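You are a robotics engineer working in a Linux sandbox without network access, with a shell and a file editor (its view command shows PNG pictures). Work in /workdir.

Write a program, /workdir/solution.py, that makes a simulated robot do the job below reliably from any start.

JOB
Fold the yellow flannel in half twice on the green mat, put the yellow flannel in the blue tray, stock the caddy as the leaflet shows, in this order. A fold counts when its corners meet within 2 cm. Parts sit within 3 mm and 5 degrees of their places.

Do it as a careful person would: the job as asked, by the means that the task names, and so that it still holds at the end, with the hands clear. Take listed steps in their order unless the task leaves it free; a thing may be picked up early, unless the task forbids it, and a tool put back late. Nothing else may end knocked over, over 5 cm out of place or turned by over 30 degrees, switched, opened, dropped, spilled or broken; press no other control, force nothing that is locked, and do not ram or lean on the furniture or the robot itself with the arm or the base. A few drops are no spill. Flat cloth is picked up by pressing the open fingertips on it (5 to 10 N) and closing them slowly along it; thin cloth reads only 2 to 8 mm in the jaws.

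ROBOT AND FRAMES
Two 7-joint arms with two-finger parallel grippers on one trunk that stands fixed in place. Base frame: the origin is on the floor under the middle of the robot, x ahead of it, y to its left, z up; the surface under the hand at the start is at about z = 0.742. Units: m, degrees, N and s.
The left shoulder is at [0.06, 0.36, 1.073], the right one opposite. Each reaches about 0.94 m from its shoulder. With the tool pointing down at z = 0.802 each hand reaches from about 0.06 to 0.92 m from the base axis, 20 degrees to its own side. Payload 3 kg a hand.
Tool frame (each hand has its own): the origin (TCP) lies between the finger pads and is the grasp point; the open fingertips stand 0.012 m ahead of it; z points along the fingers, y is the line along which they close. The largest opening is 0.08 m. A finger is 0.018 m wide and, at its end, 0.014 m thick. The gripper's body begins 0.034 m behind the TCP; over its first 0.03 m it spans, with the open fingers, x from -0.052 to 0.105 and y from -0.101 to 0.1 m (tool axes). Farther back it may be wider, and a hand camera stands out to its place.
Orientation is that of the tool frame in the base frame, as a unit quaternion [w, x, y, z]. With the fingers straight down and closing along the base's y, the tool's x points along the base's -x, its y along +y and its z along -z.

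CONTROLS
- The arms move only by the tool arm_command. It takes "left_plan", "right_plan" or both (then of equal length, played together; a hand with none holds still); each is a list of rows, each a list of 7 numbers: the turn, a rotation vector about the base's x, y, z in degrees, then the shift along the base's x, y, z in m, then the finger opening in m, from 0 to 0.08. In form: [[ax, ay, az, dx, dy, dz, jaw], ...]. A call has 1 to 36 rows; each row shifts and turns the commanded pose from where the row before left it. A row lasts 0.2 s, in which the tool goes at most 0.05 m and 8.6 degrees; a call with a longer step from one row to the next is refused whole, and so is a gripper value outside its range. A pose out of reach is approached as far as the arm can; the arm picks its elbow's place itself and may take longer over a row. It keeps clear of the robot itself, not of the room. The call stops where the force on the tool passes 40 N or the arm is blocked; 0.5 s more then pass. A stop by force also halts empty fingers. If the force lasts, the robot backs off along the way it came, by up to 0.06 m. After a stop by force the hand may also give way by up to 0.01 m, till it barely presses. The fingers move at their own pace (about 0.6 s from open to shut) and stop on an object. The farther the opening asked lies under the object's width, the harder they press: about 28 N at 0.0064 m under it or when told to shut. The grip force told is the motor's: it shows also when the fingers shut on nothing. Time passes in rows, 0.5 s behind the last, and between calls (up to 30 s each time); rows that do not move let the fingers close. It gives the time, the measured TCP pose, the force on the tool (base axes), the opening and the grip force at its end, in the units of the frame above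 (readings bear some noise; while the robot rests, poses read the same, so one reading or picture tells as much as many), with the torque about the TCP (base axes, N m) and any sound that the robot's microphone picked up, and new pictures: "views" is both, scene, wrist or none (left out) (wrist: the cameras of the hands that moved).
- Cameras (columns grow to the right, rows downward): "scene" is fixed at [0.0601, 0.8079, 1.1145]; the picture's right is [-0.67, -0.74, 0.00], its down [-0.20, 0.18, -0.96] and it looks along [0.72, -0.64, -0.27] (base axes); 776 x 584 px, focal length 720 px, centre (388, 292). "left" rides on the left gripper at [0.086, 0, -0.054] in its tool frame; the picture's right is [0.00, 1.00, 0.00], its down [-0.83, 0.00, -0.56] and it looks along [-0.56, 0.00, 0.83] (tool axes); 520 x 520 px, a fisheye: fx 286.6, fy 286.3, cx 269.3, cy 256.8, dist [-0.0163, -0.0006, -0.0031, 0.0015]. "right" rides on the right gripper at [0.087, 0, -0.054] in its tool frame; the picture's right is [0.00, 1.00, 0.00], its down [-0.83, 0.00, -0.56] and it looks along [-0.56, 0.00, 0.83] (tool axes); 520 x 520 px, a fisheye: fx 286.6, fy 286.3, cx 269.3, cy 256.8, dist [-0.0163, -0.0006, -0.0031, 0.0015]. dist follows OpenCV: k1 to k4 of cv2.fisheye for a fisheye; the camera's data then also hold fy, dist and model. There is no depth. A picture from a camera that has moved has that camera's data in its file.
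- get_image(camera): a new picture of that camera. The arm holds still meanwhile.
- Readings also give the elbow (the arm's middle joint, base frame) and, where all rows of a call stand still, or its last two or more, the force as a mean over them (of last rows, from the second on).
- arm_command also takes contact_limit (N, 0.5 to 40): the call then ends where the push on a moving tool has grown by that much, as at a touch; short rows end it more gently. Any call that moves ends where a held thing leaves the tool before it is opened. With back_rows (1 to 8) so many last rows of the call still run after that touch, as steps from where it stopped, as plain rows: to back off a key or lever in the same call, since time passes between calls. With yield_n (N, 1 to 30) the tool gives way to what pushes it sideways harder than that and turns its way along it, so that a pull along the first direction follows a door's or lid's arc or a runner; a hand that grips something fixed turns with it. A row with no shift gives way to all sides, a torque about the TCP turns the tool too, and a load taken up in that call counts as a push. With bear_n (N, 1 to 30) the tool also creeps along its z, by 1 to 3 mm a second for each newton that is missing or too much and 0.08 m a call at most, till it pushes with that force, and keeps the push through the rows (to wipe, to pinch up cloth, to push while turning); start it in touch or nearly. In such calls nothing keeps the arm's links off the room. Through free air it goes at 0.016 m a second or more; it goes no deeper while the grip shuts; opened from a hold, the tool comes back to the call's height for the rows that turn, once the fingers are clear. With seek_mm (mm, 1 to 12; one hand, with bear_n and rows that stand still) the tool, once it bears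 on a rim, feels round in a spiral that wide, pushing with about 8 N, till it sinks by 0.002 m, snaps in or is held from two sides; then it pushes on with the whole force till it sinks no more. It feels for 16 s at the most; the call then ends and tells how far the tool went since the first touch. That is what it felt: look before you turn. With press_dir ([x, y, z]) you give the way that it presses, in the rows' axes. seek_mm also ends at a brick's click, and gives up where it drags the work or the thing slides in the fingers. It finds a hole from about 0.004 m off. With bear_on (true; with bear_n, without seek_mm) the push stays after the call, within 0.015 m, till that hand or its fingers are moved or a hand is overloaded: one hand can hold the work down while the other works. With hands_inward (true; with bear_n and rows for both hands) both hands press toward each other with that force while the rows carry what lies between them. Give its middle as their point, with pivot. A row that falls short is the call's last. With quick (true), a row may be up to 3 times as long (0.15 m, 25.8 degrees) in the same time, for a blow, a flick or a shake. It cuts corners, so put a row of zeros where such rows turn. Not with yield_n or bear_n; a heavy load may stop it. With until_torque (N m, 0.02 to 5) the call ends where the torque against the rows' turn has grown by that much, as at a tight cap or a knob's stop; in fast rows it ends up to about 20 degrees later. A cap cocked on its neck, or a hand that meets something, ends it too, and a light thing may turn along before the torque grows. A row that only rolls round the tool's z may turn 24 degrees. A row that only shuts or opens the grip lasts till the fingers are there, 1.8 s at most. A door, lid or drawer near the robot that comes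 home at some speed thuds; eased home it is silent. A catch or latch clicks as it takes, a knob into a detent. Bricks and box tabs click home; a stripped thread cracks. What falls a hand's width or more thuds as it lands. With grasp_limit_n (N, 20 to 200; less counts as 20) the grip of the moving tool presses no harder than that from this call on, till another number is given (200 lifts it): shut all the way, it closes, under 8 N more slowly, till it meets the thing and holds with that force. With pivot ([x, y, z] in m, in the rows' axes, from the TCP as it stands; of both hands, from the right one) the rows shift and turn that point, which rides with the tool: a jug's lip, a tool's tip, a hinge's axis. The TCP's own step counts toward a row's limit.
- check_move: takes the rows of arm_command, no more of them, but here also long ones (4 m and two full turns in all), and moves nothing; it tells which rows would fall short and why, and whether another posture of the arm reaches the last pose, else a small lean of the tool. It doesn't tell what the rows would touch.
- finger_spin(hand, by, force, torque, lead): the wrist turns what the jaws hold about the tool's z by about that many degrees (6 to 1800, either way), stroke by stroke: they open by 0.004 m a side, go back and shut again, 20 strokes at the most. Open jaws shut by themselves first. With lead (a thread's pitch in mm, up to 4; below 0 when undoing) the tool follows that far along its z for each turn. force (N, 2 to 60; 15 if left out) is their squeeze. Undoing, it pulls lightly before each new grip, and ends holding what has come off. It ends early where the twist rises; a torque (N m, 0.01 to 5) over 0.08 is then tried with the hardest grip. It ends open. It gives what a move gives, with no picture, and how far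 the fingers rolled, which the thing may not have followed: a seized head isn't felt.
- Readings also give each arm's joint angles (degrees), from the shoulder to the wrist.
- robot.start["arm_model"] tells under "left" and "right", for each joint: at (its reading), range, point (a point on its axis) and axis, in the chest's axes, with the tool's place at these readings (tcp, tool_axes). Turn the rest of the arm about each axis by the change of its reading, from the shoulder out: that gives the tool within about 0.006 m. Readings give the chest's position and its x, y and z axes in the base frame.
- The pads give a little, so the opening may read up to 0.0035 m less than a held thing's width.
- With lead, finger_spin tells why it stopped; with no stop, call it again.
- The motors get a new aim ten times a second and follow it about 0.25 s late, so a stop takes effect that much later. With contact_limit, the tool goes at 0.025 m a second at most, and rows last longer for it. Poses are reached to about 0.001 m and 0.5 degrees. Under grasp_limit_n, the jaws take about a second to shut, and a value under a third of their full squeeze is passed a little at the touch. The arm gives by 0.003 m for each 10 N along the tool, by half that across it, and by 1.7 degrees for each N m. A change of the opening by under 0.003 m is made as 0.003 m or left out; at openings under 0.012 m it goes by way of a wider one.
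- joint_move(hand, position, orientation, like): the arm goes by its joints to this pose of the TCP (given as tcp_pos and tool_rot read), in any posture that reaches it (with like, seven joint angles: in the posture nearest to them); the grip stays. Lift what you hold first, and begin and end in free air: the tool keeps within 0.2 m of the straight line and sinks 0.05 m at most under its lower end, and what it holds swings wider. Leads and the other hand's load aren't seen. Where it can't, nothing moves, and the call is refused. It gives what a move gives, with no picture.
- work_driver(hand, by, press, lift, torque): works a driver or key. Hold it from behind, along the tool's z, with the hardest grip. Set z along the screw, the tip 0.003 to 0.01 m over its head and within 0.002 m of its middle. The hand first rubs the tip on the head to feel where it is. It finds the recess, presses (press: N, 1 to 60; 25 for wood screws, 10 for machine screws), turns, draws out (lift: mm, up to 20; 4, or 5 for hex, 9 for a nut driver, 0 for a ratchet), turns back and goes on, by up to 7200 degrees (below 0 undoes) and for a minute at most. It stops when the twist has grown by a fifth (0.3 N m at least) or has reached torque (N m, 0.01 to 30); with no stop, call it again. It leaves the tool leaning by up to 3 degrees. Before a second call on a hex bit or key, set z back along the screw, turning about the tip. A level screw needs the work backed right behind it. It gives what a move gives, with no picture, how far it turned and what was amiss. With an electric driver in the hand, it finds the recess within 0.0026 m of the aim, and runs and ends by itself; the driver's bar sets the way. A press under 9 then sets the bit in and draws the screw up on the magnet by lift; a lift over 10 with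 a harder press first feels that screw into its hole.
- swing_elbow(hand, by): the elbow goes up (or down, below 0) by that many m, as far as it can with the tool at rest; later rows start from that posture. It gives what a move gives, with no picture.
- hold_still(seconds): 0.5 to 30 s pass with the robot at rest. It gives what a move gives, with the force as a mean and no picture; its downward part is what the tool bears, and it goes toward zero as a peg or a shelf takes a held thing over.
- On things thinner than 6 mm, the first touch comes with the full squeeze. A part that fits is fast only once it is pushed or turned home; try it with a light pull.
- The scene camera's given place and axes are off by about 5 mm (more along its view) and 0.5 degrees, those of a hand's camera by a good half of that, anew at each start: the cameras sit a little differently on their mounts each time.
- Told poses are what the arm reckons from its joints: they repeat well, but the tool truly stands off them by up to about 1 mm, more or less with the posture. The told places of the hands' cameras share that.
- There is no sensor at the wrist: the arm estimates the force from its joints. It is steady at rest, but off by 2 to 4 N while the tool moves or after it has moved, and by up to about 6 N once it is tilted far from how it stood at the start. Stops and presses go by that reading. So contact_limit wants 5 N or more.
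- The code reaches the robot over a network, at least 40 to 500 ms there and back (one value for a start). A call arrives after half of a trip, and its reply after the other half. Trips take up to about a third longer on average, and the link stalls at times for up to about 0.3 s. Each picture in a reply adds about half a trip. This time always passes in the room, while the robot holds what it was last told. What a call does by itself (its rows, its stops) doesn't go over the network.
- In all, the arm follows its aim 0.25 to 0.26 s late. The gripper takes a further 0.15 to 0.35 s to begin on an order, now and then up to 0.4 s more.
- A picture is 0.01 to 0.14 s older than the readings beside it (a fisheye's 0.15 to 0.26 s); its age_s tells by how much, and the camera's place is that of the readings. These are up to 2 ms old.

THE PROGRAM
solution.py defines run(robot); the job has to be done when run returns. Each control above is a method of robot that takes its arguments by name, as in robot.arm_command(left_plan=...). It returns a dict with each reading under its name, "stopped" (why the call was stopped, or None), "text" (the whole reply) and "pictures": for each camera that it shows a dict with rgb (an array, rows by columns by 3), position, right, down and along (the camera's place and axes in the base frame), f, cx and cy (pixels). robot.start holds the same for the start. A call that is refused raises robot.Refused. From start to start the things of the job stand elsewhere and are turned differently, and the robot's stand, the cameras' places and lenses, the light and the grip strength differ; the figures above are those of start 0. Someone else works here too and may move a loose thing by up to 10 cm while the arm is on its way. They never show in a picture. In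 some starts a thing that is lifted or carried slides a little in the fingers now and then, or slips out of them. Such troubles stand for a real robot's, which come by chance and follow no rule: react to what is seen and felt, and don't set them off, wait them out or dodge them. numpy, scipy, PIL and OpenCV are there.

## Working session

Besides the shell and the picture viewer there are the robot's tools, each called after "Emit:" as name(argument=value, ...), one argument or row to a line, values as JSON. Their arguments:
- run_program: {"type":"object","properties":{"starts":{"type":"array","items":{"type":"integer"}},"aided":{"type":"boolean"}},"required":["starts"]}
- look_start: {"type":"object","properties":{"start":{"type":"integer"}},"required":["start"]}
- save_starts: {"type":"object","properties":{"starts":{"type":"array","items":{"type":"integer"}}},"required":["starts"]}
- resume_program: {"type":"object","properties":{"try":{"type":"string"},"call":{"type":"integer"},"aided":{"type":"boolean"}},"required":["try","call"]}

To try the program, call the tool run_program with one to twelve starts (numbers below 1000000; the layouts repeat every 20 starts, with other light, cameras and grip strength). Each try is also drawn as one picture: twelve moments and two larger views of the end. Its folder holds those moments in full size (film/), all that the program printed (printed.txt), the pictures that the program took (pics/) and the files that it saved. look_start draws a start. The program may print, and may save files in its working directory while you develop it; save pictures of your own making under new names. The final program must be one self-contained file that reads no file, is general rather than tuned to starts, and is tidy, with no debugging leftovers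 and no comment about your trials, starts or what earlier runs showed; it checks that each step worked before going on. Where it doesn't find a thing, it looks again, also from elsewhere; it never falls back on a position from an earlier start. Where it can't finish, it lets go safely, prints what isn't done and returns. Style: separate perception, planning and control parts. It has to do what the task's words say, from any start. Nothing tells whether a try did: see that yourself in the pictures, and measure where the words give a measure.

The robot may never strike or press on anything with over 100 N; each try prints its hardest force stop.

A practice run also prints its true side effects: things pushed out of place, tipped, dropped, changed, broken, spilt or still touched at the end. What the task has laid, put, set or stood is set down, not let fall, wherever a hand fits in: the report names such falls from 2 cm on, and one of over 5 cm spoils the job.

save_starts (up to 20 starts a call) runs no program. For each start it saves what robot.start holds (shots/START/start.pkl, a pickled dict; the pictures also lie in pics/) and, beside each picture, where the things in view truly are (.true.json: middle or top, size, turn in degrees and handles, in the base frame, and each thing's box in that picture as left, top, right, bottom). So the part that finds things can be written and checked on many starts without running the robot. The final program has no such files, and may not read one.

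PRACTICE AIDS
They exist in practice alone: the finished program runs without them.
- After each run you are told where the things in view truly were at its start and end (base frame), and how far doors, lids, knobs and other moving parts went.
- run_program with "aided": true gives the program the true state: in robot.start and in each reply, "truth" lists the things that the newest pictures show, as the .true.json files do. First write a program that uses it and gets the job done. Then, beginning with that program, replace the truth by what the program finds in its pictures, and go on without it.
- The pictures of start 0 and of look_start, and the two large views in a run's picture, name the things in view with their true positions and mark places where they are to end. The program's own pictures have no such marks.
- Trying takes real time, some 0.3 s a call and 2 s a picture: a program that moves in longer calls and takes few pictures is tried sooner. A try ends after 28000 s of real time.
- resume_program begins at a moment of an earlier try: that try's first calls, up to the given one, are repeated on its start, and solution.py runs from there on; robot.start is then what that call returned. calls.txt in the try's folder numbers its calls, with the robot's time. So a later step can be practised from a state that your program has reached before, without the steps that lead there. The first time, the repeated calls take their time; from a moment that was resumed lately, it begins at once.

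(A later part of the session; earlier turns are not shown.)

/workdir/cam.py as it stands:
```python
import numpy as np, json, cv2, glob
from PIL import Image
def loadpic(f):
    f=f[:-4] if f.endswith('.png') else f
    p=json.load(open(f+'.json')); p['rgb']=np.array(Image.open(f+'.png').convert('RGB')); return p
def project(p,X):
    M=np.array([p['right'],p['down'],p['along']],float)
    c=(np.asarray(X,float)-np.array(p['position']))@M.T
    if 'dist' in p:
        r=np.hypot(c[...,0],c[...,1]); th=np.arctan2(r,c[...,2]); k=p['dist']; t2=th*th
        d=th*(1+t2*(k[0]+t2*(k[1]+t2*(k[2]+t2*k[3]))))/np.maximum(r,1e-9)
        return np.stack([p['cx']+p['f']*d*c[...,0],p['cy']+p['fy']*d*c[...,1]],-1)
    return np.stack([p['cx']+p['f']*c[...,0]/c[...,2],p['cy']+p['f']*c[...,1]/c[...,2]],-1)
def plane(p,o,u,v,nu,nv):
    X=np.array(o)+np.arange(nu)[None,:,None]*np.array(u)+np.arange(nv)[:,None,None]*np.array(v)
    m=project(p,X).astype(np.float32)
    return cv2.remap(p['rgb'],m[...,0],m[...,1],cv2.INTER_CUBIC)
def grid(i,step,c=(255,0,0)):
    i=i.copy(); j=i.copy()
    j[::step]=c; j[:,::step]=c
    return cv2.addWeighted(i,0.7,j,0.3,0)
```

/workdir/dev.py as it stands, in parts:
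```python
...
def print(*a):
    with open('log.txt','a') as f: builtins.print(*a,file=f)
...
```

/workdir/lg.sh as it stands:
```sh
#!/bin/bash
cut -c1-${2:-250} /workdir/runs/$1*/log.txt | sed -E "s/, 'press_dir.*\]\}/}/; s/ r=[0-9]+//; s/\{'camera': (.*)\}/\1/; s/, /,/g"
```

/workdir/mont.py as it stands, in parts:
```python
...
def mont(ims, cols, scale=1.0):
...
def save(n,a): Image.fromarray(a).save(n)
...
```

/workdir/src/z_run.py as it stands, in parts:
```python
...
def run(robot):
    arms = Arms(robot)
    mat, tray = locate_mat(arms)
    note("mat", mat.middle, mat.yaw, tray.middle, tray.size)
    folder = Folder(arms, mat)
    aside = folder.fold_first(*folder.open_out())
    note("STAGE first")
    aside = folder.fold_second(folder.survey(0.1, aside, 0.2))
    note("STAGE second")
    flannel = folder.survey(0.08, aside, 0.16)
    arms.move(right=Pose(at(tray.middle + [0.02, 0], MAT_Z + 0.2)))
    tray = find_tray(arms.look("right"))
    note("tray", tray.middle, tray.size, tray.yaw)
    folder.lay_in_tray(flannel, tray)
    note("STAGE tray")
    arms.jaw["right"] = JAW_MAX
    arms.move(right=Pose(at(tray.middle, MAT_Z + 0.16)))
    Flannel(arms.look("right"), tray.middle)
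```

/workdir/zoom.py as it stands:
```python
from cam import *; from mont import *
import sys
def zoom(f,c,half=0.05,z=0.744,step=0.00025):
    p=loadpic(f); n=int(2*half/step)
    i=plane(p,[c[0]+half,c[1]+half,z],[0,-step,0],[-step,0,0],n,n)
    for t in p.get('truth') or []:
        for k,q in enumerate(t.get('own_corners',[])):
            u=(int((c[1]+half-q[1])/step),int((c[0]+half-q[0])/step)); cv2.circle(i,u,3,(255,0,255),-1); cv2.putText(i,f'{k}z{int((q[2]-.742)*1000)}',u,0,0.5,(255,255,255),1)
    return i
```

Emit:
run_program(
  starts=[16,1,2,4,6,9,10,11,13,17,18,19],
  aided=true,
)

```text
start 16: the program ran to its end; ended at 259 s after 124 calls; force stops 0; side effects: none; picture: runs/048_start16/film.png
truly, at the start (base frame, m): yellow flannel middle [0.71, -0.179, 0.763], its own corners [[0.667, -0.08, 0.743], [0.755, -0.17, 0.743], [0.656, -0.277, 0.743], [0.766, -0.172, 0.773]], 20% lying open; green mat top [0.758, -0.12, 0.742], turned -90.0 degrees; tray top [0.728, -0.46, 0.744], turned -90.0 degrees; polishing caddy middle [0.844, 0.282, 0.756], turned -105.0 degrees; polish bottle middle [0.718, 0.316, 0.783], turned -35.0 degrees; large felt bob middle [0.679, 0.244, 0.771], turned -51.0 degrees; small felt bob middle [0.682, 0.125, 0.773], turned 137.0 degrees; compound bar middle [0.593, 0.26, 0.767], turned -9.0 degrees; compound bar middle [0.585, 0.2, 0.767], turned 28.0 degrees; compound bar middle [0.796, 0.129, 0.767], turned -141.0 degrees; blue tray middle [0.728, -0.46, 0.755], turned -90.0 degrees
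truly, at the end (base frame, m): yellow flannel middle [0.712, -0.48, 0.75], its own corners [[0.669, -0.378, 0.747], [0.641, -0.414, 0.755], [0.632, -0.407, 0.754], [0.636, -0.433, 0.745]], 28% lying open; green mat top [0.758, -0.12, 0.742], turned -90.0 degrees; tray top [0.728, -0.46, 0.744], turned -90.0 degrees; polishing caddy middle [0.844, 0.282, 0.756], turned -105.0 degrees; polish bottle middle [0.718, 0.316, 0.783], turned -35.0 degrees; large felt bob middle [0.679, 0.244, 0.771], turned -51.0 degrees; small felt bob middle [0.682, 0.125, 0.773], turned 137.0 degrees; compound bar middle [0.593, 0.26, 0.767], turned -9.0 degrees; compound bar middle [0.585, 0.2, 0.767], turned 28.0 degrees; compound bar middle [0.796, 0.129, 0.767], turned -141.0 degrees; blue tray middle [0.728, -0.46, 0.755], turned -90.0 degrees

start 1: the program ran to its end; ended at 314 s after 126 calls; force stops 1, the hardest at 40 N; side effects: none; picture: runs/048_start1/film.png
truly, at the start (base frame, m): yellow flannel middle [0.737, -0.068, 0.761], its own corners [[0.763, 0.04, 0.743], [0.795, -0.071, 0.743], [0.637, -0.129, 0.745], [0.743, -0.106, 0.778]], 22% lying open; green mat top [0.758, -0.07, 0.742], turned -90.0 degrees; tray top [0.728, -0.41, 0.744], turned -90.0 degrees; polishing caddy middle [0.856, 0.32, 0.756], turned -123.0 degrees; polish bottle middle [0.579, 0.296, 0.783], turned -93.0 degrees; large felt bob middle [0.609, 0.374, 0.771], turned 51.0 degrees; small felt bob middle [0.713, 0.341, 0.773], turned -143.0 degrees; compound bar middle [0.681, 0.428, 0.767], turned -44.0 degrees; compound bar middle [0.585, 0.437, 0.767], turned -4.0 degrees; compound bar middle [0.612, 0.193, 0.767], turned -172.0 degrees; blue tray middle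 [0.728, -0.41, 0.755], turned -90.0 degrees
truly, at the end (base frame, m): yellow flannel middle [0.727, -0.403, 0.751], its own corners [[0.74, -0.3, 0.779], [0.673, -0.367, 0.749], [0.669, -0.328, 0.752], [0.747, -0.302, 0.789]], 29% lying open; green mat top [0.758, -0.07, 0.742], turned -90.0 degrees; tray top [0.728, -0.41, 0.744], turned -90.0 degrees; polishing caddy middle [0.856, 0.32, 0.756], turned -123.0 degrees; polish bottle middle [0.579, 0.296, 0.783], turned -93.0 degrees; large felt bob middle [0.609, 0.374, 0.771], turned 51.0 degrees; small felt bob middle [0.713, 0.341, 0.773], turned -143.0 degrees; compound bar middle [0.681, 0.428, 0.767], turned -44.0 degrees; compound bar middle [0.585, 0.437, 0.767], turned -4.0 degrees; compound bar middle [0.612, 0.193, 0.767], turned -172.0 degrees; blue tray middle [0.728, -0.41, 0.755], turned -90.0 degrees

start 2: the program ran to its end; ended at 67 s after 34 calls; force stops 0; side effects: pk cloth is still touched; picture: runs/048_start2/film.png
truly, at the start (base frame, m): yellow flannel middle [0.753, -0.175, 0.76], its own corners [[0.768, -0.07, 0.743], [0.799, -0.175, 0.743], [0.661, -0.215, 0.743], [0.739, -0.171, 0.786]], 22% lying open; green mat top [0.758, -0.12, 0.742], turned -90.0 degrees; tray top [0.728, -0.46, 0.744], turned -90.0 degrees; polishing caddy middle [0.839, 0.196, 0.756], turned 87.0 degrees; polish bottle middle [0.731, 0.328, 0.783], turned -99.0 degrees; large felt bob middle [0.713, 0.167, 0.771], turned 60.0 degrees; small felt bob middle [0.732, 0.258, 0.773], turned -14.0 degrees; compound bar middle [0.579, 0.157, 0.767], turned 73.0 degrees; compound bar middle [0.674, 0.448, 0.767], turned 170.0 degrees; compound bar middle [0.624, 0.242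, 0.767], turned 163.0 degrees; blue tray middle [0.728, -0.46, 0.755], turned -90.0 degrees
truly, at the end (base frame, m): yellow flannel middle [0.752, -0.275, 0.808], its own corners [[0.752, -0.181, 0.743], [0.694, -0.232, 0.743], [0.688, -0.251, 0.865], [0.794, -0.244, 0.836]], 13% lying open; green mat top [0.758, -0.12, 0.742], turned -90.0 degrees; tray top [0.728, -0.46, 0.744], turned -90.0 degrees; polishing caddy middle [0.839, 0.196, 0.756], turned 87.0 degrees; polish bottle middle [0.731, 0.328, 0.783], turned -99.0 degrees; large felt bob middle [0.713, 0.167, 0.771], turned 60.0 degrees; small felt bob middle [0.732, 0.258, 0.773], turned -14.0 degrees; compound bar middle [0.579, 0.157, 0.767], turned 73.0 degrees; compound bar middle [0.674, 0.448, 0.767], turned 170.0 degrees; compound bar middle [0.624, 0.242, 0.767], turned 163.0 degrees; blue tray middle [0.728, -0.46, 0.755], turned -90.0 degrees
EXC Trouble('the right hand fell short of [ 0.753 -0.156  0.812]') at call 34

start 4: the program ran to its end; ended at 271 s after 124 calls; force stops 1, the hardest at 40 N; side effects: none; picture: runs/048_start4/film.png
truly, at the start (base frame, m): yellow flannel middle [0.732, -0.138, 0.761], its own corners [[0.688, -0.034, 0.743], [0.77, -0.1, 0.743], [0.679, -0.243, 0.743], [0.811, -0.171, 0.743]], 21% lying open; green mat top [0.758, -0.07, 0.742], turned -90.0 degrees; tray top [0.728, -0.41, 0.744], turned -90.0 degrees; polishing caddy middle [0.858, 0.25, 0.756], turned 39.0 degrees; polish bottle middle [0.585, 0.264, 0.783], turned 79.0 degrees; large felt bob middle [0.681, 0.235, 0.771], turned 175.0 degrees; small felt bob middle [0.818, 0.395, 0.773], turned 4.0 degrees; compound bar middle [0.696, 0.299, 0.767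], turned 85.0 degrees; compound bar middle [0.666, 0.35, 0.767], turned -177.0 degrees; compound bar middle [0.57, 0.191, 0.767], turned 31.0 degrees; blue tray middle [0.728, -0.41, 0.755], turned -90.0 degrees
truly, at the end (base frame, m): yellow flannel middle [0.721, -0.408, 0.753], its own corners [[0.649, -0.318, 0.75], [0.645, -0.326, 0.745], [0.762, -0.469, 0.75], [0.619, -0.433, 0.77]], 28% lying open; green mat top [0.758, -0.07, 0.742], turned -90.0 degrees; tray top [0.728, -0.41, 0.744], turned -90.0 degrees; polishing caddy middle [0.858, 0.25, 0.756], turned 39.0 degrees; polish bottle middle [0.585, 0.264, 0.783], turned 79.0 degrees; large felt bob middle [0.681, 0.235, 0.771], turned 175.0 degrees; small felt bob middle [0.818, 0.395, 0.773], turned 4.0 degrees; compound bar middle [0.696, 0.299, 0.767], turned 85.0 degrees; compound bar middle [0.666, 0.35, 0.767], turned -177.0 degrees; compound bar middle [0.57, 0.191, 0.767], turned 31.0 degrees; blue tray middle [0.728, -0.41, 0.755], turned -90.0 degrees

start 6: the program ran to its end; ended at 196 s after 92 calls; force stops 0; side effects: pk cloth is still touched; picture: runs/048_start6/film.png
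truly, at the start (base frame, m): yellow flannel middle [0.763, 0.037, 0.759], its own corners [[0.737, 0.154, 0.743], [0.808, 0.077, 0.743], [0.722, -0.068, 0.743], [0.803, 0.034, 0.751]], 21% lying open; green mat top [0.758, 0.08, 0.742], turned -90.0 degrees; tray top [0.728, -0.26, 0.744], turned -90.0 degrees; polishing caddy middle [0.863, 0.469, 0.756], turned -61.0 degrees; polish bottle middle [0.674, 0.347, 0.783], turned -98.0 degrees; large felt bob middle [0.665, 0.49, 0.771], turned 175.0 degrees; small felt bob middle [0.654, 0.575, 0.773], turned -39.0 degrees; compound bar middle [0.667, 0.411, 0.767], turned 46.0 degrees; compound bar middle [0.576, 0.382, 0.767], turned -2.0 degrees; compound bar middle [0.593, 0.453, 0.767], turned -92.0 degrees
truly, at the end (base frame, m): yellow flannel middle [0.78, 0.031, 0.76], its own corners [[0.654, 0.061, 0.754], [0.777, -0.142, 0.771], [0.708, 0.024, 0.749], [0.787, 0.175, 0.81]], 30% lying open; green mat top [0.758, 0.08, 0.742], turned -90.0 degrees; polishing caddy middle [0.863, 0.469, 0.756], turned -61.0 degrees; polish bottle middle [0.674, 0.347, 0.783], turned -98.0 degrees; large felt bob middle [0.665, 0.49, 0.771], turned 175.0 degrees; small felt bob middle [0.654, 0.575, 0.773], turned -39.0 degrees; compound bar middle [0.667, 0.411, 0.767], turned 46.0 degrees; compound bar middle [0.576, 0.382, 0.767], turned -2.0 degrees; compound bar middle [0.593, 0.453, 0.767], turned -92.0 degrees; blue tray middle [0.728, -0.26, 0.755], turned -90.0 degrees; leaflet middle [1.102, 0.418, 0.873], turned -91.0 degrees
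EXC Trouble('the left hand fell short of [0.752 0.046 0.812]') at call 92

start 9: the program ran to its end; ended at 64 s after 37 calls; force stops 0; side effects: pk cloth is still touched; picture: runs/048_start9/film.png
truly, at the start (base frame, m): yellow flannel middle [0.804, -0.111, 0.761], its own corners [[0.767, -0.013, 0.743], [0.846, -0.083, 0.748], [0.761, -0.23, 0.743], [0.828, -0.108, 0.769]], 22% lying open; green mat top [0.758, -0.12, 0.742], turned -90.0 degrees; tray top [0.728, -0.46, 0.744], turned -90.0 degrees; polishing caddy middle [0.865, 0.307, 0.756], turned 137.0 degrees; polish bottle middle [0.698, 0.15, 0.783], turned -174.0 degrees; large felt bob middle [0.644, 0.367, 0.771], turned -99.0 degrees; small felt bob middle [0.592, 0.27, 0.773], turned -1.0 degrees; compound bar middle [0.631, 0.188, 0.767], turned -30.0 degrees; compound bar middle [0.692, 0.265, 0.767], turned -49.0 degrees; compound bar middle [0.569, 0.176, 0.767], turned -173.0 degrees; blue tray middle [0.728, -0.46, 0.755], turned -90.0 degrees
truly, at the end (base frame, m): yellow flannel middle [0.71, -0.27, 0.788], its own corners [[0.731, -0.156, 0.743], [0.637, -0.207, 0.744], [0.677, -0.276, 0.85], [0.729, -0.327, 0.77]], 19% lying open; green mat top [0.758, -0.12, 0.742], turned -90.0 degrees; tray top [0.728, -0.46, 0.744], turned -90.0 degrees; polishing caddy middle [0.865, 0.307, 0.756], turned 137.0 degrees; polish bottle middle [0.698, 0.15, 0.783], turned -174.0 degrees; large felt bob middle [0.644, 0.367, 0.771], turned -99.0 degrees; small felt bob middle [0.592, 0.27, 0.773], turned -1.0 degrees; compound bar middle [0.631, 0.188, 0.767], turned -30.0 degrees; compound bar middle [0.692, 0.265, 0.767], turned -49.0 degrees; compound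 bar middle [0.569, 0.176, 0.767], turned -173.0 degrees; blue tray middle [0.728, -0.46, 0.755], turned -90.0 degrees
EXC Trouble('the right hand fell short of [ 0.753 -0.154  0.812]') at call 37

start 10: the program ran to its end; ended at 255 s after 126 calls; force stops 1, the hardest at 40 N; side effects: none; picture: runs/048_start10/film.png
truly, at the start (base frame, m): yellow flannel middle [0.809, -0.165, 0.759], its own corners [[0.791, -0.049, 0.743], [0.863, -0.125, 0.743], [0.768, -0.283, 0.743], [0.779, -0.192, 0.782]], 26% lying open; green mat top [0.758, -0.12, 0.742], turned -90.0 degrees; tray top [0.728, -0.46, 0.744], turned -90.0 degrees; polishing caddy middle [0.81, 0.317, 0.756], turned 110.0 degrees; polish bottle middle [0.765, 0.164, 0.783], turned -71.0 degrees; large felt bob middle [0.643, 0.415, 0.771], turned 8.0 degrees; small felt bob middle [0.667, 0.209, 0.773], turned 162.0 degrees; compound bar middle [0.565, 0.288, 0.767], turned -24.0 degrees; compound bar middle [0.668, 0.324, 0.767], turned -33.0 degrees; compound bar middle [0.696, 0.155, 0.767], turned -161.0 degrees
truly, at the end (base frame, m): yellow flannel middle [0.673, -0.384, 0.759], its own corners [[0.627, -0.243, 0.747], [0.612, -0.26, 0.755], [0.7, -0.34, 0.776], [0.677, -0.464, 0.751]], 34% lying open; green mat top [0.758, -0.12, 0.742], turned -90.0 degrees; tray top [0.728, -0.46, 0.744], turned -90.0 degrees; polishing caddy middle [0.81, 0.317, 0.756], turned 110.0 degrees; polish bottle middle [0.765, 0.164, 0.783], turned -71.0 degrees; large felt bob middle [0.643, 0.415, 0.771], turned 8.0 degrees; small felt bob middle [0.667, 0.209, 0.773], turned 162.0 degrees; compound bar middle [0.565, 0.288, 0.767], turned -24.0 degrees; compound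 bar middle [0.668, 0.324, 0.767], turned -33.0 degrees; compound bar middle [0.696, 0.155, 0.767], turned -161.0 degrees; blue tray middle [0.728, -0.46, 0.755], turned -90.0 degrees

start 11: the program ran to its end; ended at 269 s after 133 calls; force stops 1, the hardest at 40 N; side effects: none; picture: runs/048_start11/film.png
truly, at the start (base frame, m): yellow flannel middle [0.675, -0.085, 0.761], its own corners [[0.689, 0.032, 0.743], [0.724, -0.076, 0.743], [0.583, -0.177, 0.743], [0.752, -0.163, 0.746]], 25% lying open; green mat top [0.758, -0.02, 0.742], turned -90.0 degrees; tray top [0.728, -0.36, 0.744], turned -90.0 degrees; polishing caddy middle [0.85, 0.25, 0.757], turned 141.0 degrees; polish bottle middle [0.804, 0.459, 0.783], turned -7.0 degrees; large felt bob middle [0.688, 0.419, 0.771], turned -12.0 degrees; small felt bob middle [0.75, 0.416, 0.773], turned 16.0 degrees; compound bar middle [0.591, 0.369, 0.767], turned 132.0 degrees; compound bar middle [0.592, 0.442, 0.767], turned 162.0 degrees; compound bar middle [0.615, 0.287, 0.767], turned 97.0 degrees; blue tray middle [0.728, -0.36, 0.755], turned -90.0 degrees
truly, at the end (base frame, m): yellow flannel middle [0.72, -0.344, 0.753], its own corners [[0.739, -0.225, 0.791], [0.643, -0.351, 0.747], [0.637, -0.293, 0.76], [0.755, -0.222, 0.796]], 30% lying open; green mat top [0.758, -0.02, 0.742], turned -90.0 degrees; tray top [0.728, -0.36, 0.744], turned -90.0 degrees; polishing caddy middle [0.85, 0.25, 0.757], turned 141.0 degrees; polish bottle middle [0.804, 0.459, 0.783], turned -7.0 degrees; large felt bob middle [0.688, 0.419, 0.771], turned -12.0 degrees; small felt bob middle [0.75, 0.416, 0.773], turned 16.0 degrees; compound bar middle [0.591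, 0.369, 0.767], turned 132.0 degrees; compound bar middle [0.592, 0.442, 0.767], turned 162.0 degrees; compound bar middle [0.615, 0.287, 0.767], turned 97.0 degrees; blue tray middle [0.728, -0.36, 0.755], turned -90.0 degrees

start 13: the program ran to its end; ended at 254 s after 122 calls; force stops 1, the hardest at 40 N; side effects: none; picture: runs/048_start13/film.png
truly, at the start (base frame, m): yellow flannel middle [0.696, -0.038, 0.762], its own corners [[0.687, 0.071, 0.743], [0.742, -0.028, 0.743], [0.613, -0.114, 0.744], [0.718, -0.063, 0.794]], 23% lying open; green mat top [0.758, 0.03, 0.742], turned -90.0 degrees; tray top [0.728, -0.31, 0.744], turned -90.0 degrees; polishing caddy middle [0.877, 0.317, 0.757], turned -168.0 degrees; polish bottle middle [0.68, 0.305, 0.783], turned -131.0 degrees; large felt bob middle [0.789, 0.476, 0.771], turned -128.0 degrees; small felt bob middle [0.63, 0.586, 0.773], turned -92.0 degrees; compound bar middle [0.632, 0.465, 0.767], turned -54.0 degrees; compound bar middle [0.692, 0.465, 0.767], turned -148.0 degrees; compound bar middle [0.616, 0.319, 0.767], turned 119.0 degrees
truly, at the end (base frame, m): yellow flannel middle [0.709, -0.291, 0.752], its own corners [[0.719, -0.163, 0.769], [0.64, -0.269, 0.751], [0.64, -0.242, 0.75], [0.714, -0.158, 0.771]], 32% lying open; green mat top [0.758, 0.03, 0.742], turned -90.0 degrees; tray top [0.728, -0.31, 0.744], turned -90.0 degrees; polishing caddy middle [0.877, 0.317, 0.757], turned -168.0 degrees; polish bottle middle [0.68, 0.305, 0.783], turned -131.0 degrees; large felt bob middle [0.789, 0.476, 0.771], turned -128.0 degrees; small felt bob middle [0.63, 0.586, 0.773], turned -92.0 degrees; compound bar middle [0.632, 0.465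, 0.767], turned -54.0 degrees; compound bar middle [0.692, 0.465, 0.767], turned -148.0 degrees; compound bar middle [0.616, 0.319, 0.767], turned 119.0 degrees; blue tray middle [0.728, -0.31, 0.755], turned -90.0 degrees

start 17: the program ran to its end; ended at 99 s after 48 calls; force stops 0; side effects: pk cloth is still touched; picture: runs/048_start17/film.png
truly, at the start (base frame, m): yellow flannel middle [0.725, -0.003, 0.762], its own corners [[0.748, 0.111, 0.743], [0.765, -0.02, 0.744], [0.655, -0.112, 0.743], [0.722, -0.035, 0.79]], 22% lying open; green mat top [0.808, -0.02, 0.742], turned -90.0 degrees; tray top [0.778, -0.36, 0.744], turned -90.0 degrees; polishing caddy middle [0.848, 0.315, 0.756], turned -90.0 degrees; polish bottle middle [0.695, 0.213, 0.783], turned -130.0 degrees; large felt bob middle [0.627, 0.394, 0.771], turned 10.0 degrees; small felt bob middle [0.633, 0.268, 0.773], turned -6.0 degrees; compound bar middle [0.737, 0.423, 0.767], turned 62.0 degrees; compound bar middle [0.649, 0.538, 0.767], turned -84.0 degrees; compound bar middle [0.956, 0.318, 0.767], turned -178.0 degrees; blue tray middle [0.778, -0.36, 0.755], turned -90.0 degrees
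truly, at the end (base frame, m): yellow flannel middle [0.853, -0.07, 0.76], its own corners [[0.839, 0.083, 0.806], [0.698, -0.012, 0.747], [0.827, -0.211, 0.75], [0.795, -0.154, 0.745]], 47% lying open; green mat top [0.808, -0.02, 0.742], turned -90.0 degrees; tray top [0.778, -0.36, 0.744], turned -90.0 degrees; polishing caddy middle [0.848, 0.315, 0.756], turned -90.0 degrees; polish bottle middle [0.695, 0.213, 0.783], turned -130.0 degrees; large felt bob middle [0.627, 0.394, 0.771], turned 10.0 degrees; small felt bob middle [0.633, 0.268, 0.773], turned -6.0 degrees; compound bar middle [0.737, 0.423, 0.767], turned 62.0 degrees; compound bar middle [0.649, 0.538, 0.767], turned -84.0 degrees; compound bar middle [0.956, 0.318, 0.767], turned -178.0 degrees; blue tray middle [0.778, -0.36, 0.755], turned -90.0 degrees; leaflet middle [1.135, 0.286, 0.873], turned -88.0 degrees
EXC Trouble('the left hand fell short of [ 0.803 -0.055  0.812]') at call 48

start 18: the program ran to its end; ended at 440 s after 211 calls; force stops 1, the hardest at 40 N; side effects: none; picture: runs/048_start18/film.png
truly, at the start (base frame, m): yellow flannel middle [0.767, -0.02, 0.76], its own corners [[0.727, 0.087, 0.743], [0.807, 0.013, 0.743], [0.715, -0.131, 0.745], [0.785, -0.064, 0.77]], 23% lying open; green mat top [0.758, 0.03, 0.742], turned -90.0 degrees; tray top [0.728, -0.31, 0.744], turned -90.0 degrees; polishing caddy middle [0.846, 0.4, 0.756], turned -158.0 degrees; polish bottle middle [0.618, 0.456, 0.783], turned 155.0 degrees; large felt bob middle [0.672, 0.578, 0.771], turned 160.0 degrees; small felt bob middle [0.789, 0.572, 0.773], turned -174.0 degrees; compound bar middle [0.79, 0.255, 0.769], turned -63.0 degrees; compound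 bar middle [0.599, 0.284, 0.767], turned 57.0 degrees; compound bar middle [0.676, 0.341, 0.767], turned -95.0 degrees; blue tray middle [0.728, -0.31, 0.755], turned -90.0 degrees
truly, at the end (base frame, m): yellow flannel middle [0.705, -0.303, 0.753], its own corners [[0.675, -0.312, 0.759], [0.637, -0.202, 0.768], [0.657, -0.197, 0.79], [0.695, -0.235, 0.747]], 30% lying open; green mat top [0.758, 0.03, 0.742], turned -90.0 degrees; tray top [0.728, -0.31, 0.744], turned -90.0 degrees; polishing caddy middle [0.846, 0.4, 0.756], turned -158.0 degrees; polish bottle middle [0.618, 0.456, 0.783], turned 155.0 degrees; large felt bob middle [0.672, 0.578, 0.771], turned 160.0 degrees; small felt bob middle [0.789, 0.572, 0.773], turned -174.0 degrees; compound bar middle [0.79, 0.255, 0.769], turned -63.0 degrees; compound bar middle [0.599, 0.284, 0.767], turned 57.0 degrees; compound bar middle [0.676, 0.341, 0.767], turned -95.0 degrees; blue tray middle [0.728, -0.31, 0.755], turned -90.0 degrees

start 19: the program ran to its end; ended at 318 s after 155 calls; force stops 1, the hardest at 40 N; side effects: none; picture: runs/048_start19/film.png
truly, at the start (base frame, m): yellow flannel middle [0.696, -0.054, 0.76], its own corners [[0.681, 0.059, 0.743], [0.749, -0.022, 0.743], [0.645, -0.166, 0.743], [0.757, -0.097, 0.743]], 23% lying open; green mat top [0.758, -0.02, 0.742], turned -90.0 degrees; tray top [0.728, -0.36, 0.744], turned -90.0 degrees; polishing caddy middle [0.844, 0.327, 0.756], turned 152.0 degrees; polish bottle middle [0.639, 0.407, 0.783], turned 95.0 degrees; large felt bob middle [0.644, 0.481, 0.771], turned -89.0 degrees; small felt bob middle [0.582, 0.281, 0.773], turned 49.0 degrees; compound bar middle [0.712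, 0.517, 0.767], turned -15.0 degrees; compound bar middle [0.768, 0.477, 0.767], turned -71.0 degrees; compound bar middle [0.676, 0.274, 0.767], turned 86.0 degrees
truly, at the end (base frame, m): yellow flannel middle [0.722, -0.341, 0.752], its own corners [[0.775, -0.214, 0.743], [0.642, -0.331, 0.747], [0.633, -0.305, 0.745], [0.745, -0.215, 0.762]], 35% lying open; green mat top [0.758, -0.02, 0.742], turned -90.0 degrees; tray top [0.728, -0.36, 0.744], turned -90.0 degrees; polishing caddy middle [0.844, 0.327, 0.756], turned 152.0 degrees; polish bottle middle [0.639, 0.407, 0.783], turned 95.0 degrees; large felt bob middle [0.644, 0.481, 0.771], turned -89.0 degrees; small felt bob middle [0.582, 0.281, 0.773], turned 49.0 degrees; compound bar middle [0.712, 0.517, 0.767], turned -15.0 degrees; compound bar middle [0.768, 0.477, 0.767], turned -71.0 degrees; compound bar middle [0.676, 0.274, 0.767], turned 86.0 degrees; blue tray middle [0.728, -0.36, 0.755], turned -90.0 degrees
```

```bash
cd /workdir; cat > sm.py <<'E'
"""Compact summary of a batch: notes, stops and corner states."""
import sys,glob,re,numpy as np,ast
pat=sys.argv[2] if len(sys.argv)>2 else '.'
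for d in sorted(glob.glob(f'runs/{sys.argv[1]}*')):
    out=[]; stage=''
    for l in open(d+'/log.txt'):
        l=l.strip()
        if l.startswith('['):
            n=l[1:l.index(']')]
            if 'STOP' in l: out.append(f"[{n} {l.split()[1]} {l[l.index('STOP'):][:48]}]")
            c=re.search(r'(\[\[.*\]\]) ([0-9.]+)',l)
            if c and stage:
                C=np.array(ast.literal_eval(c.group(1))); D=np.linalg.norm(C[:,None]-C,axis=2)
                if stage=='first':
                    o=np.argsort(C[:,1]); out.append(f'#{n} '+' '.join(str(np.round((C[a]-C[b])*1000).astype(int).tolist()) for a,b in(o[:2],o[2:])))
                else: out.append(f'#{n} {int(D.max()*1000)}mm '+str(np.round((C-C.mean(0))*1000).astype(int).tolist()).replace(' ',''))
                stage=''
        elif l.startswith('STAGE'): stage=l.split()[1]; out.append(stage.upper())
        elif re.match(r'(share|mat |tray |File|Traceback|[~^]|self\.|try|m\.|arms|aside|raise|return|sol\.|folder)',l): pass
        else: out.append(re.sub(r'(\d\.\d{3})\d+',r'\1',l)[:70])
    print(d[9:],'|',' | '.join(o for o in out if re.search(pat,o)))
E
python sm.py 048 | sed -E 's/sheet ([0-9.]+) (\S+) (\S+) (\S+)[^|]*/sheet \1 \3 \4 /g'
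```

```text
start1 | variant 0.001 True | open 0.242 | diagonal 0.318 | side 0.221 | sheet 0.311 -0.042 0.026 | open 0.769 | [58 lay_again>must_pinch>pinch STOP stopped in row 4 (right hand): the force on] | pair True 0.254 | sheet 0.317 -0.005 0.003 | open 0.960 | FIRST | #80 [-25, -6, -3] [23, -1, 5] | strip [0.639, -0.104] [0.180, 0.322] -0.385 | tilts [8, 14] | free end 0.534 | SECOND | #109 38mm [[-9,-10,-2],[-7,-15,4],[-2,14,0],[19,12,0]] | square [0.605, -0.054] [0.158, 0.187] -6.266 | TRAY | #126 106mm [[33,24,12],[-34,-43,-18],[-38,-4,-15],[40,22,22]]
start10 | variant -0.001 False | open 0.300 | diagonal 0.330 | side 0.232 | sheet 0.312 -0.036 0.018 | open 0.830 | [61 lay_again>must_pinch>pinch STOP stopped in row 5 (right hand): the force on] | pair True 0.259 | sheet 0.317 -0.004 0.004 | open 0.963 | [74 fold_first>must_pinch>pinch STOP stopped in row 4 (left hand): the held thin] | FIRST | #85 [-19, -8, -1] [-26, -3, -5] | strip [0.646, -0.122] [0.179, 0.322] 2.594 | tilts [24, 14] | free end 0.535 | SECOND | #107 173mm [[-27,58,-1],[-42,43,1],[83,14,2],[-15,-115,-1]] | square [0.607, -0.184] [0.159, 0.253] 5.856 | TRAY | #126 226mm [[-27,84,-10],[-42,67,-2],[46,-13,19],[23,-137,-6]]
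start11 | variant 0.001 True | open 0.265 | diagonal 0.297 | side 0.248 | sheet 0.320 -0.037 0.014 | open 0.837 | [61 lay_again>must_pinch>pinch STOP stopped in row 5 (right hand): the force on] | pair True 0.264 | sheet 0.317 -0.004 0.004 | open 0.964 | [74 fold_first>must_pinch>pinch STOP stopped in row 4 (left hand): the held thin] | [76 fold_first>must_pinch>pinch STOP stopped in row 2 (left hand): the held thin] | [78 fold_first>must_pinch>pinch STOP stopped in row 4 (right hand): the held thi] | FIRST | #88 [-26, -4, -3] [25, -1, 2] | strip [0.638, -0.055] [0.181, 0.320] -0.189 | tilts [2, 14] | free end 0.536 | SECOND | #115 46mm [[-11,-4,-3],[-2,-25,6],[-2,13,-1],[16,17,0]] | square [0.611, -0.008] [0.162, 0.181] -0.073 | TRAY | #133 177mm [[45,48,17],[-50,-78,-27],[-56,-20,-14],[62,51,22]]
start13 | variant 0.003 False | open 0.247 | diagonal 0.315 | side 0.226 | sheet 0.316 -0.031 0.018 | open 0.823 | [60 lay_again>must_pinch>pinch STOP stopped in row 5 (left hand): the force on ] | pair True 0.265 | sheet 0.316 -0.004 0.003 | open 0.948 | FIRST | #83 [-20, -8, -3] [-26, -6, -1] | strip [0.648, -0.009] [0.177, 0.329] 3.436 | tilts [24, 14] | free end 0.536 | SECOND | #104 23mm [[-3,-8,-4],[7,-9,4],[3,9,7],[-6,8,-5]] | square [0.613, 0.012] [0.163, 0.180] -1.293 | TRAY | #122 134mm [[41,45,9],[-38,-61,-9],[-38,-34,-10],[36,50,11]]
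start16 | variant -0.001 False | open 0.220 | [39 lay_from_heap>take>pinch STOP stopped in row 4 (left hand): the held thin] | diagonal 0.330 | side 0.231 | sheet 0.317 -0.033 0.016 | open 0.914 | pair True 0.264 | sheet 0.318 -0.004 0.003 | open 0.969 | [75 fold_first>must_pinch>pinch STOP stopped in row 3 (left hand): the held thin] | FIRST | #86 [2, -15, -2] [-26, -13, -2] | strip [0.647, -0.112] [0.174, 0.332] -2.618 | tilts [24, 14] | free end 0.527 | SECOND | #107 56mm [[10,18,-1],[12,3,3],[-2,10,5],[-18,-30,-7]] | square [0.604, -0.117] [0.161, 0.183] 0.0 | TRAY | #124 64mm [[24,30,-3],[-4,-6,5],[-13,1,4],[-9,-25,-5]]
start17 | variant -0.001 True | open 0.242 | [36 lay_from_heap>take>pinch STOP stopped in row 4 (left hand): the held thin] | diagonal 0.286 | trouble the right hand fell short of [ 0.734 -0.023  0.759] | lambda flannel, jaw: corner_pinch("right", flannel, [-1, -0.1], yaws_a | if not self.pinch({hand: choose(self.see(hand), PINCH_JAW + 0.006 * at | for hand, p in pinches.items()}) | During handling of the above exception, another exception occurred:
start18 | variant 0.001 False | open 0.266 | diagonal 0.263 | side 0.203 | open 0.676 | pair False 0.161 | open 0.725 | pair False 0.249 | sheet 0.243 -0.008 0.033 | open 0.765 | pair True 0.202 | [86 hang_and_lay>carry>move STOP stopped in row 6 (right hand): the held thi] | trouble stopped in row 6 (right hand): the held thing left the tool; t | sheet 0.303 -0.163 0.054 | open 0.363 | diagonal 0.300 | [124 lay_from_heap>take>pinch STOP stopped in row 7 (right hand): the held thi] | side 0.240 | sheet 0.310 -0.044 0.021 | open 0.751 | [145 lay_again>must_pinch>pinch STOP stopped in row 6 (right hand): the force on] | pair True 0.258 | sheet 0.318 -0.004 0.006 | open 0.953 | [158 fold_first>must_pinch>pinch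 STOP stopped in row 2 (left hand): the held thin] | [160 fold_first>must_pinch>pinch STOP stopped in row 1 (left hand): the held thin] | [162 fold_first>must_pinch>pinch STOP stopped in row 1 (right hand): the held thi] | FIRST | #172 [28, -9, 3] [0, -13, -1] | strip [0.644, -0.007] [0.176, 0.328] -0.379 | tilts [24, 14] | free end 0.533 | SECOND | #193 141mm [[28,-83,5],[-37,23,-14],[-13,52,5],[22,8,4]] | square [0.625, -0.012] [0.168, 0.237] 10.036 | TRAY | #211 120mm [[9,-75,-7],[-29,34,2],[-9,40,24],[29,2,-19]]
start19 | variant 0.003 True | open 0.240 | [41 lay_from_heap>take>pinch STOP stopped in row 7 (left hand): the held thin] | diagonal 0.282 | side 0.221 | sheet 0.289 -0.098 0.037 | open 0.640 | [85 lay_again>must_pinch>pinch STOP stopped in row 7 (right hand): the force on] | pair True 0.218 | sheet 0.318 -0.004 0.004 | open 0.926 | [100 fold_first>must_pinch>pinch STOP stopped in row 3 (left hand): the held thin] | FIRST | #111 [0, -2, -2] [1, -3, -2] | strip [0.643, -0.055] [0.166, 0.323] -0.419 | tilts [2, 14] | free end 0.538 | SECOND | #137 51mm [[16,26,7],[-13,-16,-2],[-7,-14,-12],[4,3,9]] | square [0.606, -0.001] [0.176, 0.19] -0.541 | TRAY | #155 177mm [[76,52,-6],[-57,-65,-2],[-66,-39,-4],[46,51,13]]
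start2 | variant 0.003 False | open 0.245 | trouble the flannel is out of the left hand's reach | "left", flannel, flannel.farthest([0, 1]), yaws_about(-30, 30), jaw)) | if not self.pinch({hand: choose(self.see(hand), PINCH_JAW + 0.006 * at | "left", flannel, flannel.farthest([0, 1]), yaws_about(-30, 30), jaw)) | During handling of the above exception, another exception occurred:
start4 | variant -0.001 True | open 0.222 | diagonal 0.280 | side 0.252 | sheet 0.315 -0.033 0.017 | open 0.889 | [58 lay_again>must_pinch>pinch STOP stopped in row 5 (right hand): the force on] | pair True 0.264 | sheet 0.321 -0.008 0.003 | open 0.966 | FIRST | #80 [27, -7, 2] [-1, -9, 1] | strip [0.644, -0.106] [0.177, 0.326] -0.969 | tilts [8, 14] | free end 0.534 | SECOND | #107 183mm [[-23,63,9],[-15,58,10],[87,-84,11],[-47,-37,-30]] | square [0.606, -0.093] [0.174, 0.183] 1.191 | TRAY | #124 188mm [[-20,68,-4],[-24,60,-9],[93,-82,-4],[-50,-46,16]]
start6 | variant 0.001 False | open 0.249 | diagonal 0.263 | side 0.228 | open 0.721 | trouble a pinch came up empty | open 0.35 | diagonal 0.316 | trouble the right hand fell short of [0.695 0.057 0.759] | lambda flannel, jaw: corner_pinch("right", flannel, [-1, -0.1], yaws_a | if not self.pinch({hand: choose(self.see(hand), PINCH_JAW + 0.006 * at | for hand, p in pinches.items()}) | During handling of the above exception, another exception occurred:
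start9 | variant 0.003 True | open 0.267 | trouble the flannel is out of the left hand's reach | "left", flannel, flannel.farthest([0, 1]), yaws_about(-30, 30), jaw)) | if not self.pinch({hand: choose(self.see(hand), PINCH_JAW + 0.006 * at | "left", flannel, flannel.farthest([0, 1]), yaws_about(-30, 30), jaw)) | During handling of the above exception, another exception occurred:
```

```bash
cd /workdir; ./lg.sh 048_start1/ 2>/dev/null; cut -c1-330 runs/048_start1/log.txt | sed -E "s/, 'press_dir.*\]\}/}/; s/ r=[0-9]+//; s/, /,/g" | awk '/^\[5[3-9]\]|^\[6[0-2]\]|^\[6[6-9]\]|^\[7[0-4]\]|^\[80\]/ || (/^share/ && n++>5 && n<18)'; echo; cut -c1-330 runs/048_start11/log.txt | sed -E "s/, 'press_dir.*\]\}/}/; s/ r=[0-9]+//; s/, /,/g" | sed -n '/^\[70\]/,/^\[82\]/p'
```

```text
[53] open_out>survey>move t=134.9   l:[0.5228,0.2545,1.0038] F[-0.8,-0.4,0.1] w0.0799 g0.0 r:[0.6621,-0.105,1.0019] F[-0.2,-1.3,1.4] w0.0795 g0.1
[54] see>look>wait t=136.4 {'seconds': 0.5} 
[55] survey>see>look t= {'camera': 'right'}  [[0.843,0.028,0.76],[0.777,-0.225,0.745],[0.562,-0.266,0.743],[0.581,0.044,0.743]] 0.72
[56] must_pinch>pinch>move t=142.7   l:[0.6071,0.0186,0.7581] F[0.3,-0.8,0.0] w0.0418 g0.0 r:[0.5892,-0.2408,0.7606] F[0.7,-0.1,2.1] w0.0418 g0.1
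[57] must_pinch>pinch>press t=144.9 {'bear_n': 9.0}  l:[0.6075,0.0185,0.7557] F[-2.5,1.8,8.1] w0.0422 g0.2 r:[0.589,-0.241,0.7558] F[-1.6,-1.4,9.9] w0.0418 g0.2
[58] lay_again>must_pinch>pinch t=146.6 {'bear_n': 9.0} STOP stopped in row 4 (right hand): the force on the tool passed its limit at 40 N (the reading l:[0.6125,0.0164,0.756] F[0.1,1.3,0.7] w0.0155 g0.4 r:[0.5946,-0.2405,0.7562] F[-0.5,-0.7,3.9] w0.0155 g0.1
[59] must_pinch>pinch>press t=148.8 {'bear_n': 9.0}  l:[0.6128,0.0162,0.7556] F[-2.2,3.1,9.3] w0.0159 g2.5 r:[0.5946,-0.2405,0.7558] F[-1.0,-0.9,8.9] w0.0155 g0.6
[60] lay_again>must_pinch>pinch t=151.2 {'bear_n': 9.0}  l:[0.6186,0.0139,0.7559] F[-2.9,1.6,8.8] w0.003 g6.4 r:[0.6022,-0.2396,0.7557] F[-7.9,-0.6,21.3] w0.0022 g30.9
[61] lay_again>must_pinch>pinch t=153.6   l:[0.6206,0.0141,0.7653] F[-0.2,0.5,-1.9] w0.0026 g6.1 r:[0.6027,-0.2401,0.767] F[0.0,-1.5,1.8] w0.0022 g31.0
[62] hang_and_lay>carry>move t=157.1   l:[0.5022,0.0279,1.0422] F[1.9,0.9,0.6] w0.0026 g6.2 r:[0.5027,-0.2368,1.0414] F[0.3,0.1,0.9] w0.0022 g31.0
[66] open_out>survey>move t=169.5   l:[0.5228,0.2557,1.0026] F[1.9,-0.8,-0.3] w0.0799 g0.0 r:[0.6622,-0.106,1.0015] F[-1.1,-1.2,1.3] w0.0799 g0.0
[67] see>look>wait t=171.0 {'seconds': 0.5} 
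[68] survey>see>look t= {'camera': 'right'}  [[0.543,0.055,0.744],[0.543,-0.257,0.741],[0.804,-0.261,0.745],[0.804,0.052,0.746]] 0.91
[69] must_pinch>pinch>move t=176.3   l:[0.6973,0.0349,0.7594] F[1.1,-1.4,-0.9] w0.05 g0.1 r:[0.6944,-0.2397,0.7597] F[-0.3,0.0,0.3] w0.05 g0.1
[70] must_pinch>pinch>press t=178.5 {'bear_n': 9.0}  l:[0.6979,0.0352,0.7557] F[-3.7,2.3,9.3] w0.05 g0.0 r:[0.6945,-0.24,0.7555] F[-2.8,-1.4,9.0] w0.05 g0.0
share right 0.2117
[71] fold_first>must_pinch>pinch t=186.5 {'bear_n': 9.0}  l:[0.6966,0.0345,0.7556] F[-4.1,1.0,7.1] w0.0022 g31.1 r:[0.694,-0.2395,0.7556] F[-1.9,-0.1,8.1] w0.003 g8.1
[72] fold_first>must_pinch>pinch t=188.8   l:[0.6962,0.035,0.7631] F[0.4,-1.4,0.0] w0.0022 g31.2 r:[0.6945,-0.2399,0.7657] F[0.2,-0.5,1.1] w0.0026 g7.2
[73] fold_first>carry>move t=192.4   l:[0.5133,0.0326,0.932] F[0.8,0.0,-0.8] w0.0022 g30.9 r:[0.512,-0.2416,0.9317] F[0.2,-1.1,2.1] w0.0026 g6.7
[74] fold_first>carry>move t=194.1   l:[0.5131,0.0309,0.8572] F[-0.2,-0.2,-1.5] w0.0022 g30.8 r:[0.513,-0.2402,0.857] F[-0.1,-0.7,2.2] w0.0026 g7.2
[80] survey>see>look t= {'camera': 'right'}  [[0.582,0.052,0.748],[0.581,-0.26,0.746],[0.556,-0.266,0.743],[0.559,0.053,0.743]] 0.54
share left -0.7043
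share left 0.8413
share left -1.143
share right -0.0796
share right -0.1407

[70] see>look>wait t=153.0 {'seconds': 0.5} 
[71] survey>see>look t= {'camera': 'right'}  [[0.543,0.103,0.742],[0.544,-0.211,0.743],[0.804,-0.212,0.748],[0.805,0.1,0.745]] 0.92
sheet 0.3173 0.0106 -0.0043744445 0.0040733814 [0.5411,0.1057] [0.5411,-0.2117]
open 0.964
[72] must_pinch>pinch>move t=158.0   l:[0.6967,0.0835,0.7595] F[1.3,1.1,-2.1] w0.0495 g0.1 r:[0.6961,-0.1898,0.759] F[0.7,0.7,1.3] w0.05 g0.0
[73] must_pinch>pinch>press t=159.8 {'bear_n': 9.0}  l:[0.6969,0.0837,0.7556] F[-3.6,3.1,8.6] w0.0495 g0.0 r:[0.696,-0.1899,0.7557] F[-1.9,-0.4,8.8] w0.05 g0.3
share left -0.382
share right 0.4515
[74] fold_first>must_pinch>pinch t=162.8 {'bear_n': 9.0} STOP stopped in row 4 (left hand): the held thing left the tool; the commanded pose is now the  l:[0.6969,0.0826,0.7561] F[0.3,-0.9,1.5] w0.019 g0.1 r:[0.6971,-0.1892,0.756] F[0.6,0.4,2.3] w0.0192 g0.1
[75] must_pinch>pinch>press t=164.1 {'bear_n': 9.0}  l:[0.697,0.0825,0.7557] F[-3.1,0.9,10.5] w0.019 g0.5 r:[0.6973,-0.1892,0.7557] F[-1.3,-0.3,8.6] w0.0192 g0.3
[76] fold_first>must_pinch>pinch t=165.6 {'bear_n': 9.0} STOP stopped in row 2 (left hand): the held thing left the tool; the commanded pose is now the  l:[0.697,0.0825,0.7561] F[0.9,-0.2,1.5] w0.0147 g0.0 r:[0.6972,-0.189,0.756] F[0.7,0.2,2.5] w0.014 g0.4
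[77] must_pinch>pinch>press t=167.0 {'bear_n': 9.0}  l:[0.6971,0.0824,0.7558] F[-2.4,1.5,10.2] w0.0147 g0.1 r:[0.6978,-0.1891,0.7556] F[-0.6,-0.8,9.5] w0.0127 g3.0
[78] fold_first>must_pinch>pinch t=168.7 {'bear_n': 9.0} STOP stopped in row 4 (right hand): the held thing left the tool; the commanded pose is now the l:[0.6971,0.0823,0.7561] F[0.1,-0.1,1.0] w0.0107 g0.2 r:[0.6975,-0.1888,0.756] F[1.3,0.0,2.2] w0.0115 g0.1
[79] must_pinch>pinch>press t=170.1 {'bear_n': 9.0}  l:[0.6971,0.0822,0.7557] F[-2.6,1.7,9.6] w0.011 g0.3 r:[0.6978,-0.1888,0.7556] F[-1.2,-0.4,9.0] w0.0115 g0.0
[80] fold_first>must_pinch>pinch t=172.0   l:[0.698,0.0823,0.7635] F[2.0,-0.1,0.1] w0.0022 g36.1 r:[0.6983,-0.1885,0.7644] F[1.2,1.2,-0.4] w0.0027 g6.4
[81] fold_first>carry>move t=175.0   l:[0.5118,0.08,0.9317] F[2.4,0.1,-2.5] w0.0022 g36.3 r:[0.5118,-0.1892,0.932] F[1.3,0.9,1.2] w0.0027 g6.3
[82] fold_first>carry>move t=176.3   l:[0.5123,0.079,0.8577] F[-0.2,-0.8,-1.6] w0.0022 g36.1 r:[0.5122,-0.1891,0.8576] F[0.7,0.4,-0.3] w0.0027 g6.1
```

```bash
cd /workdir; python - <<'E'
from zoom import *
import glob,re
ims=[]
for d in sorted(glob.glob('runs/048_*')):
    L=open(d+'/log.txt').read()
    if 'STAGE first' not in L: continue
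    n=int(re.search(r'\[(\d+)\] \S*see>look',L[L.index('STAGE first'):]).group(1))
    f=f'{d}/c{n:03d}_right.png'; t=[t for t in loadpic(f)['truth'] if t['name']=='yellow flannel'][0]
    i=zoom(f,t['centre'],0.19,0.746,0.0008)[110:-110].copy(); cv2.putText(i,d[14:],(5,22),0,0.8,(255,0,255),2); ims.append(i)
save('v/a.png',mont(ims,3,1))
E
```

```text
Traceback (most recent call last):
  File "<stdin>", line 8, in <module>
  File "/workdir/cam.py", line 5, in loadpic
    p=json.load(open(f+'.json')); p['rgb']=np.array(Image.open(f+'.png').convert('RGB')); return p
                ~~~~^^^^^^^^^^^
FileNotFoundError: [Errno 2] No such file or directory: 'runs/048_start1/c079_right.json'
```

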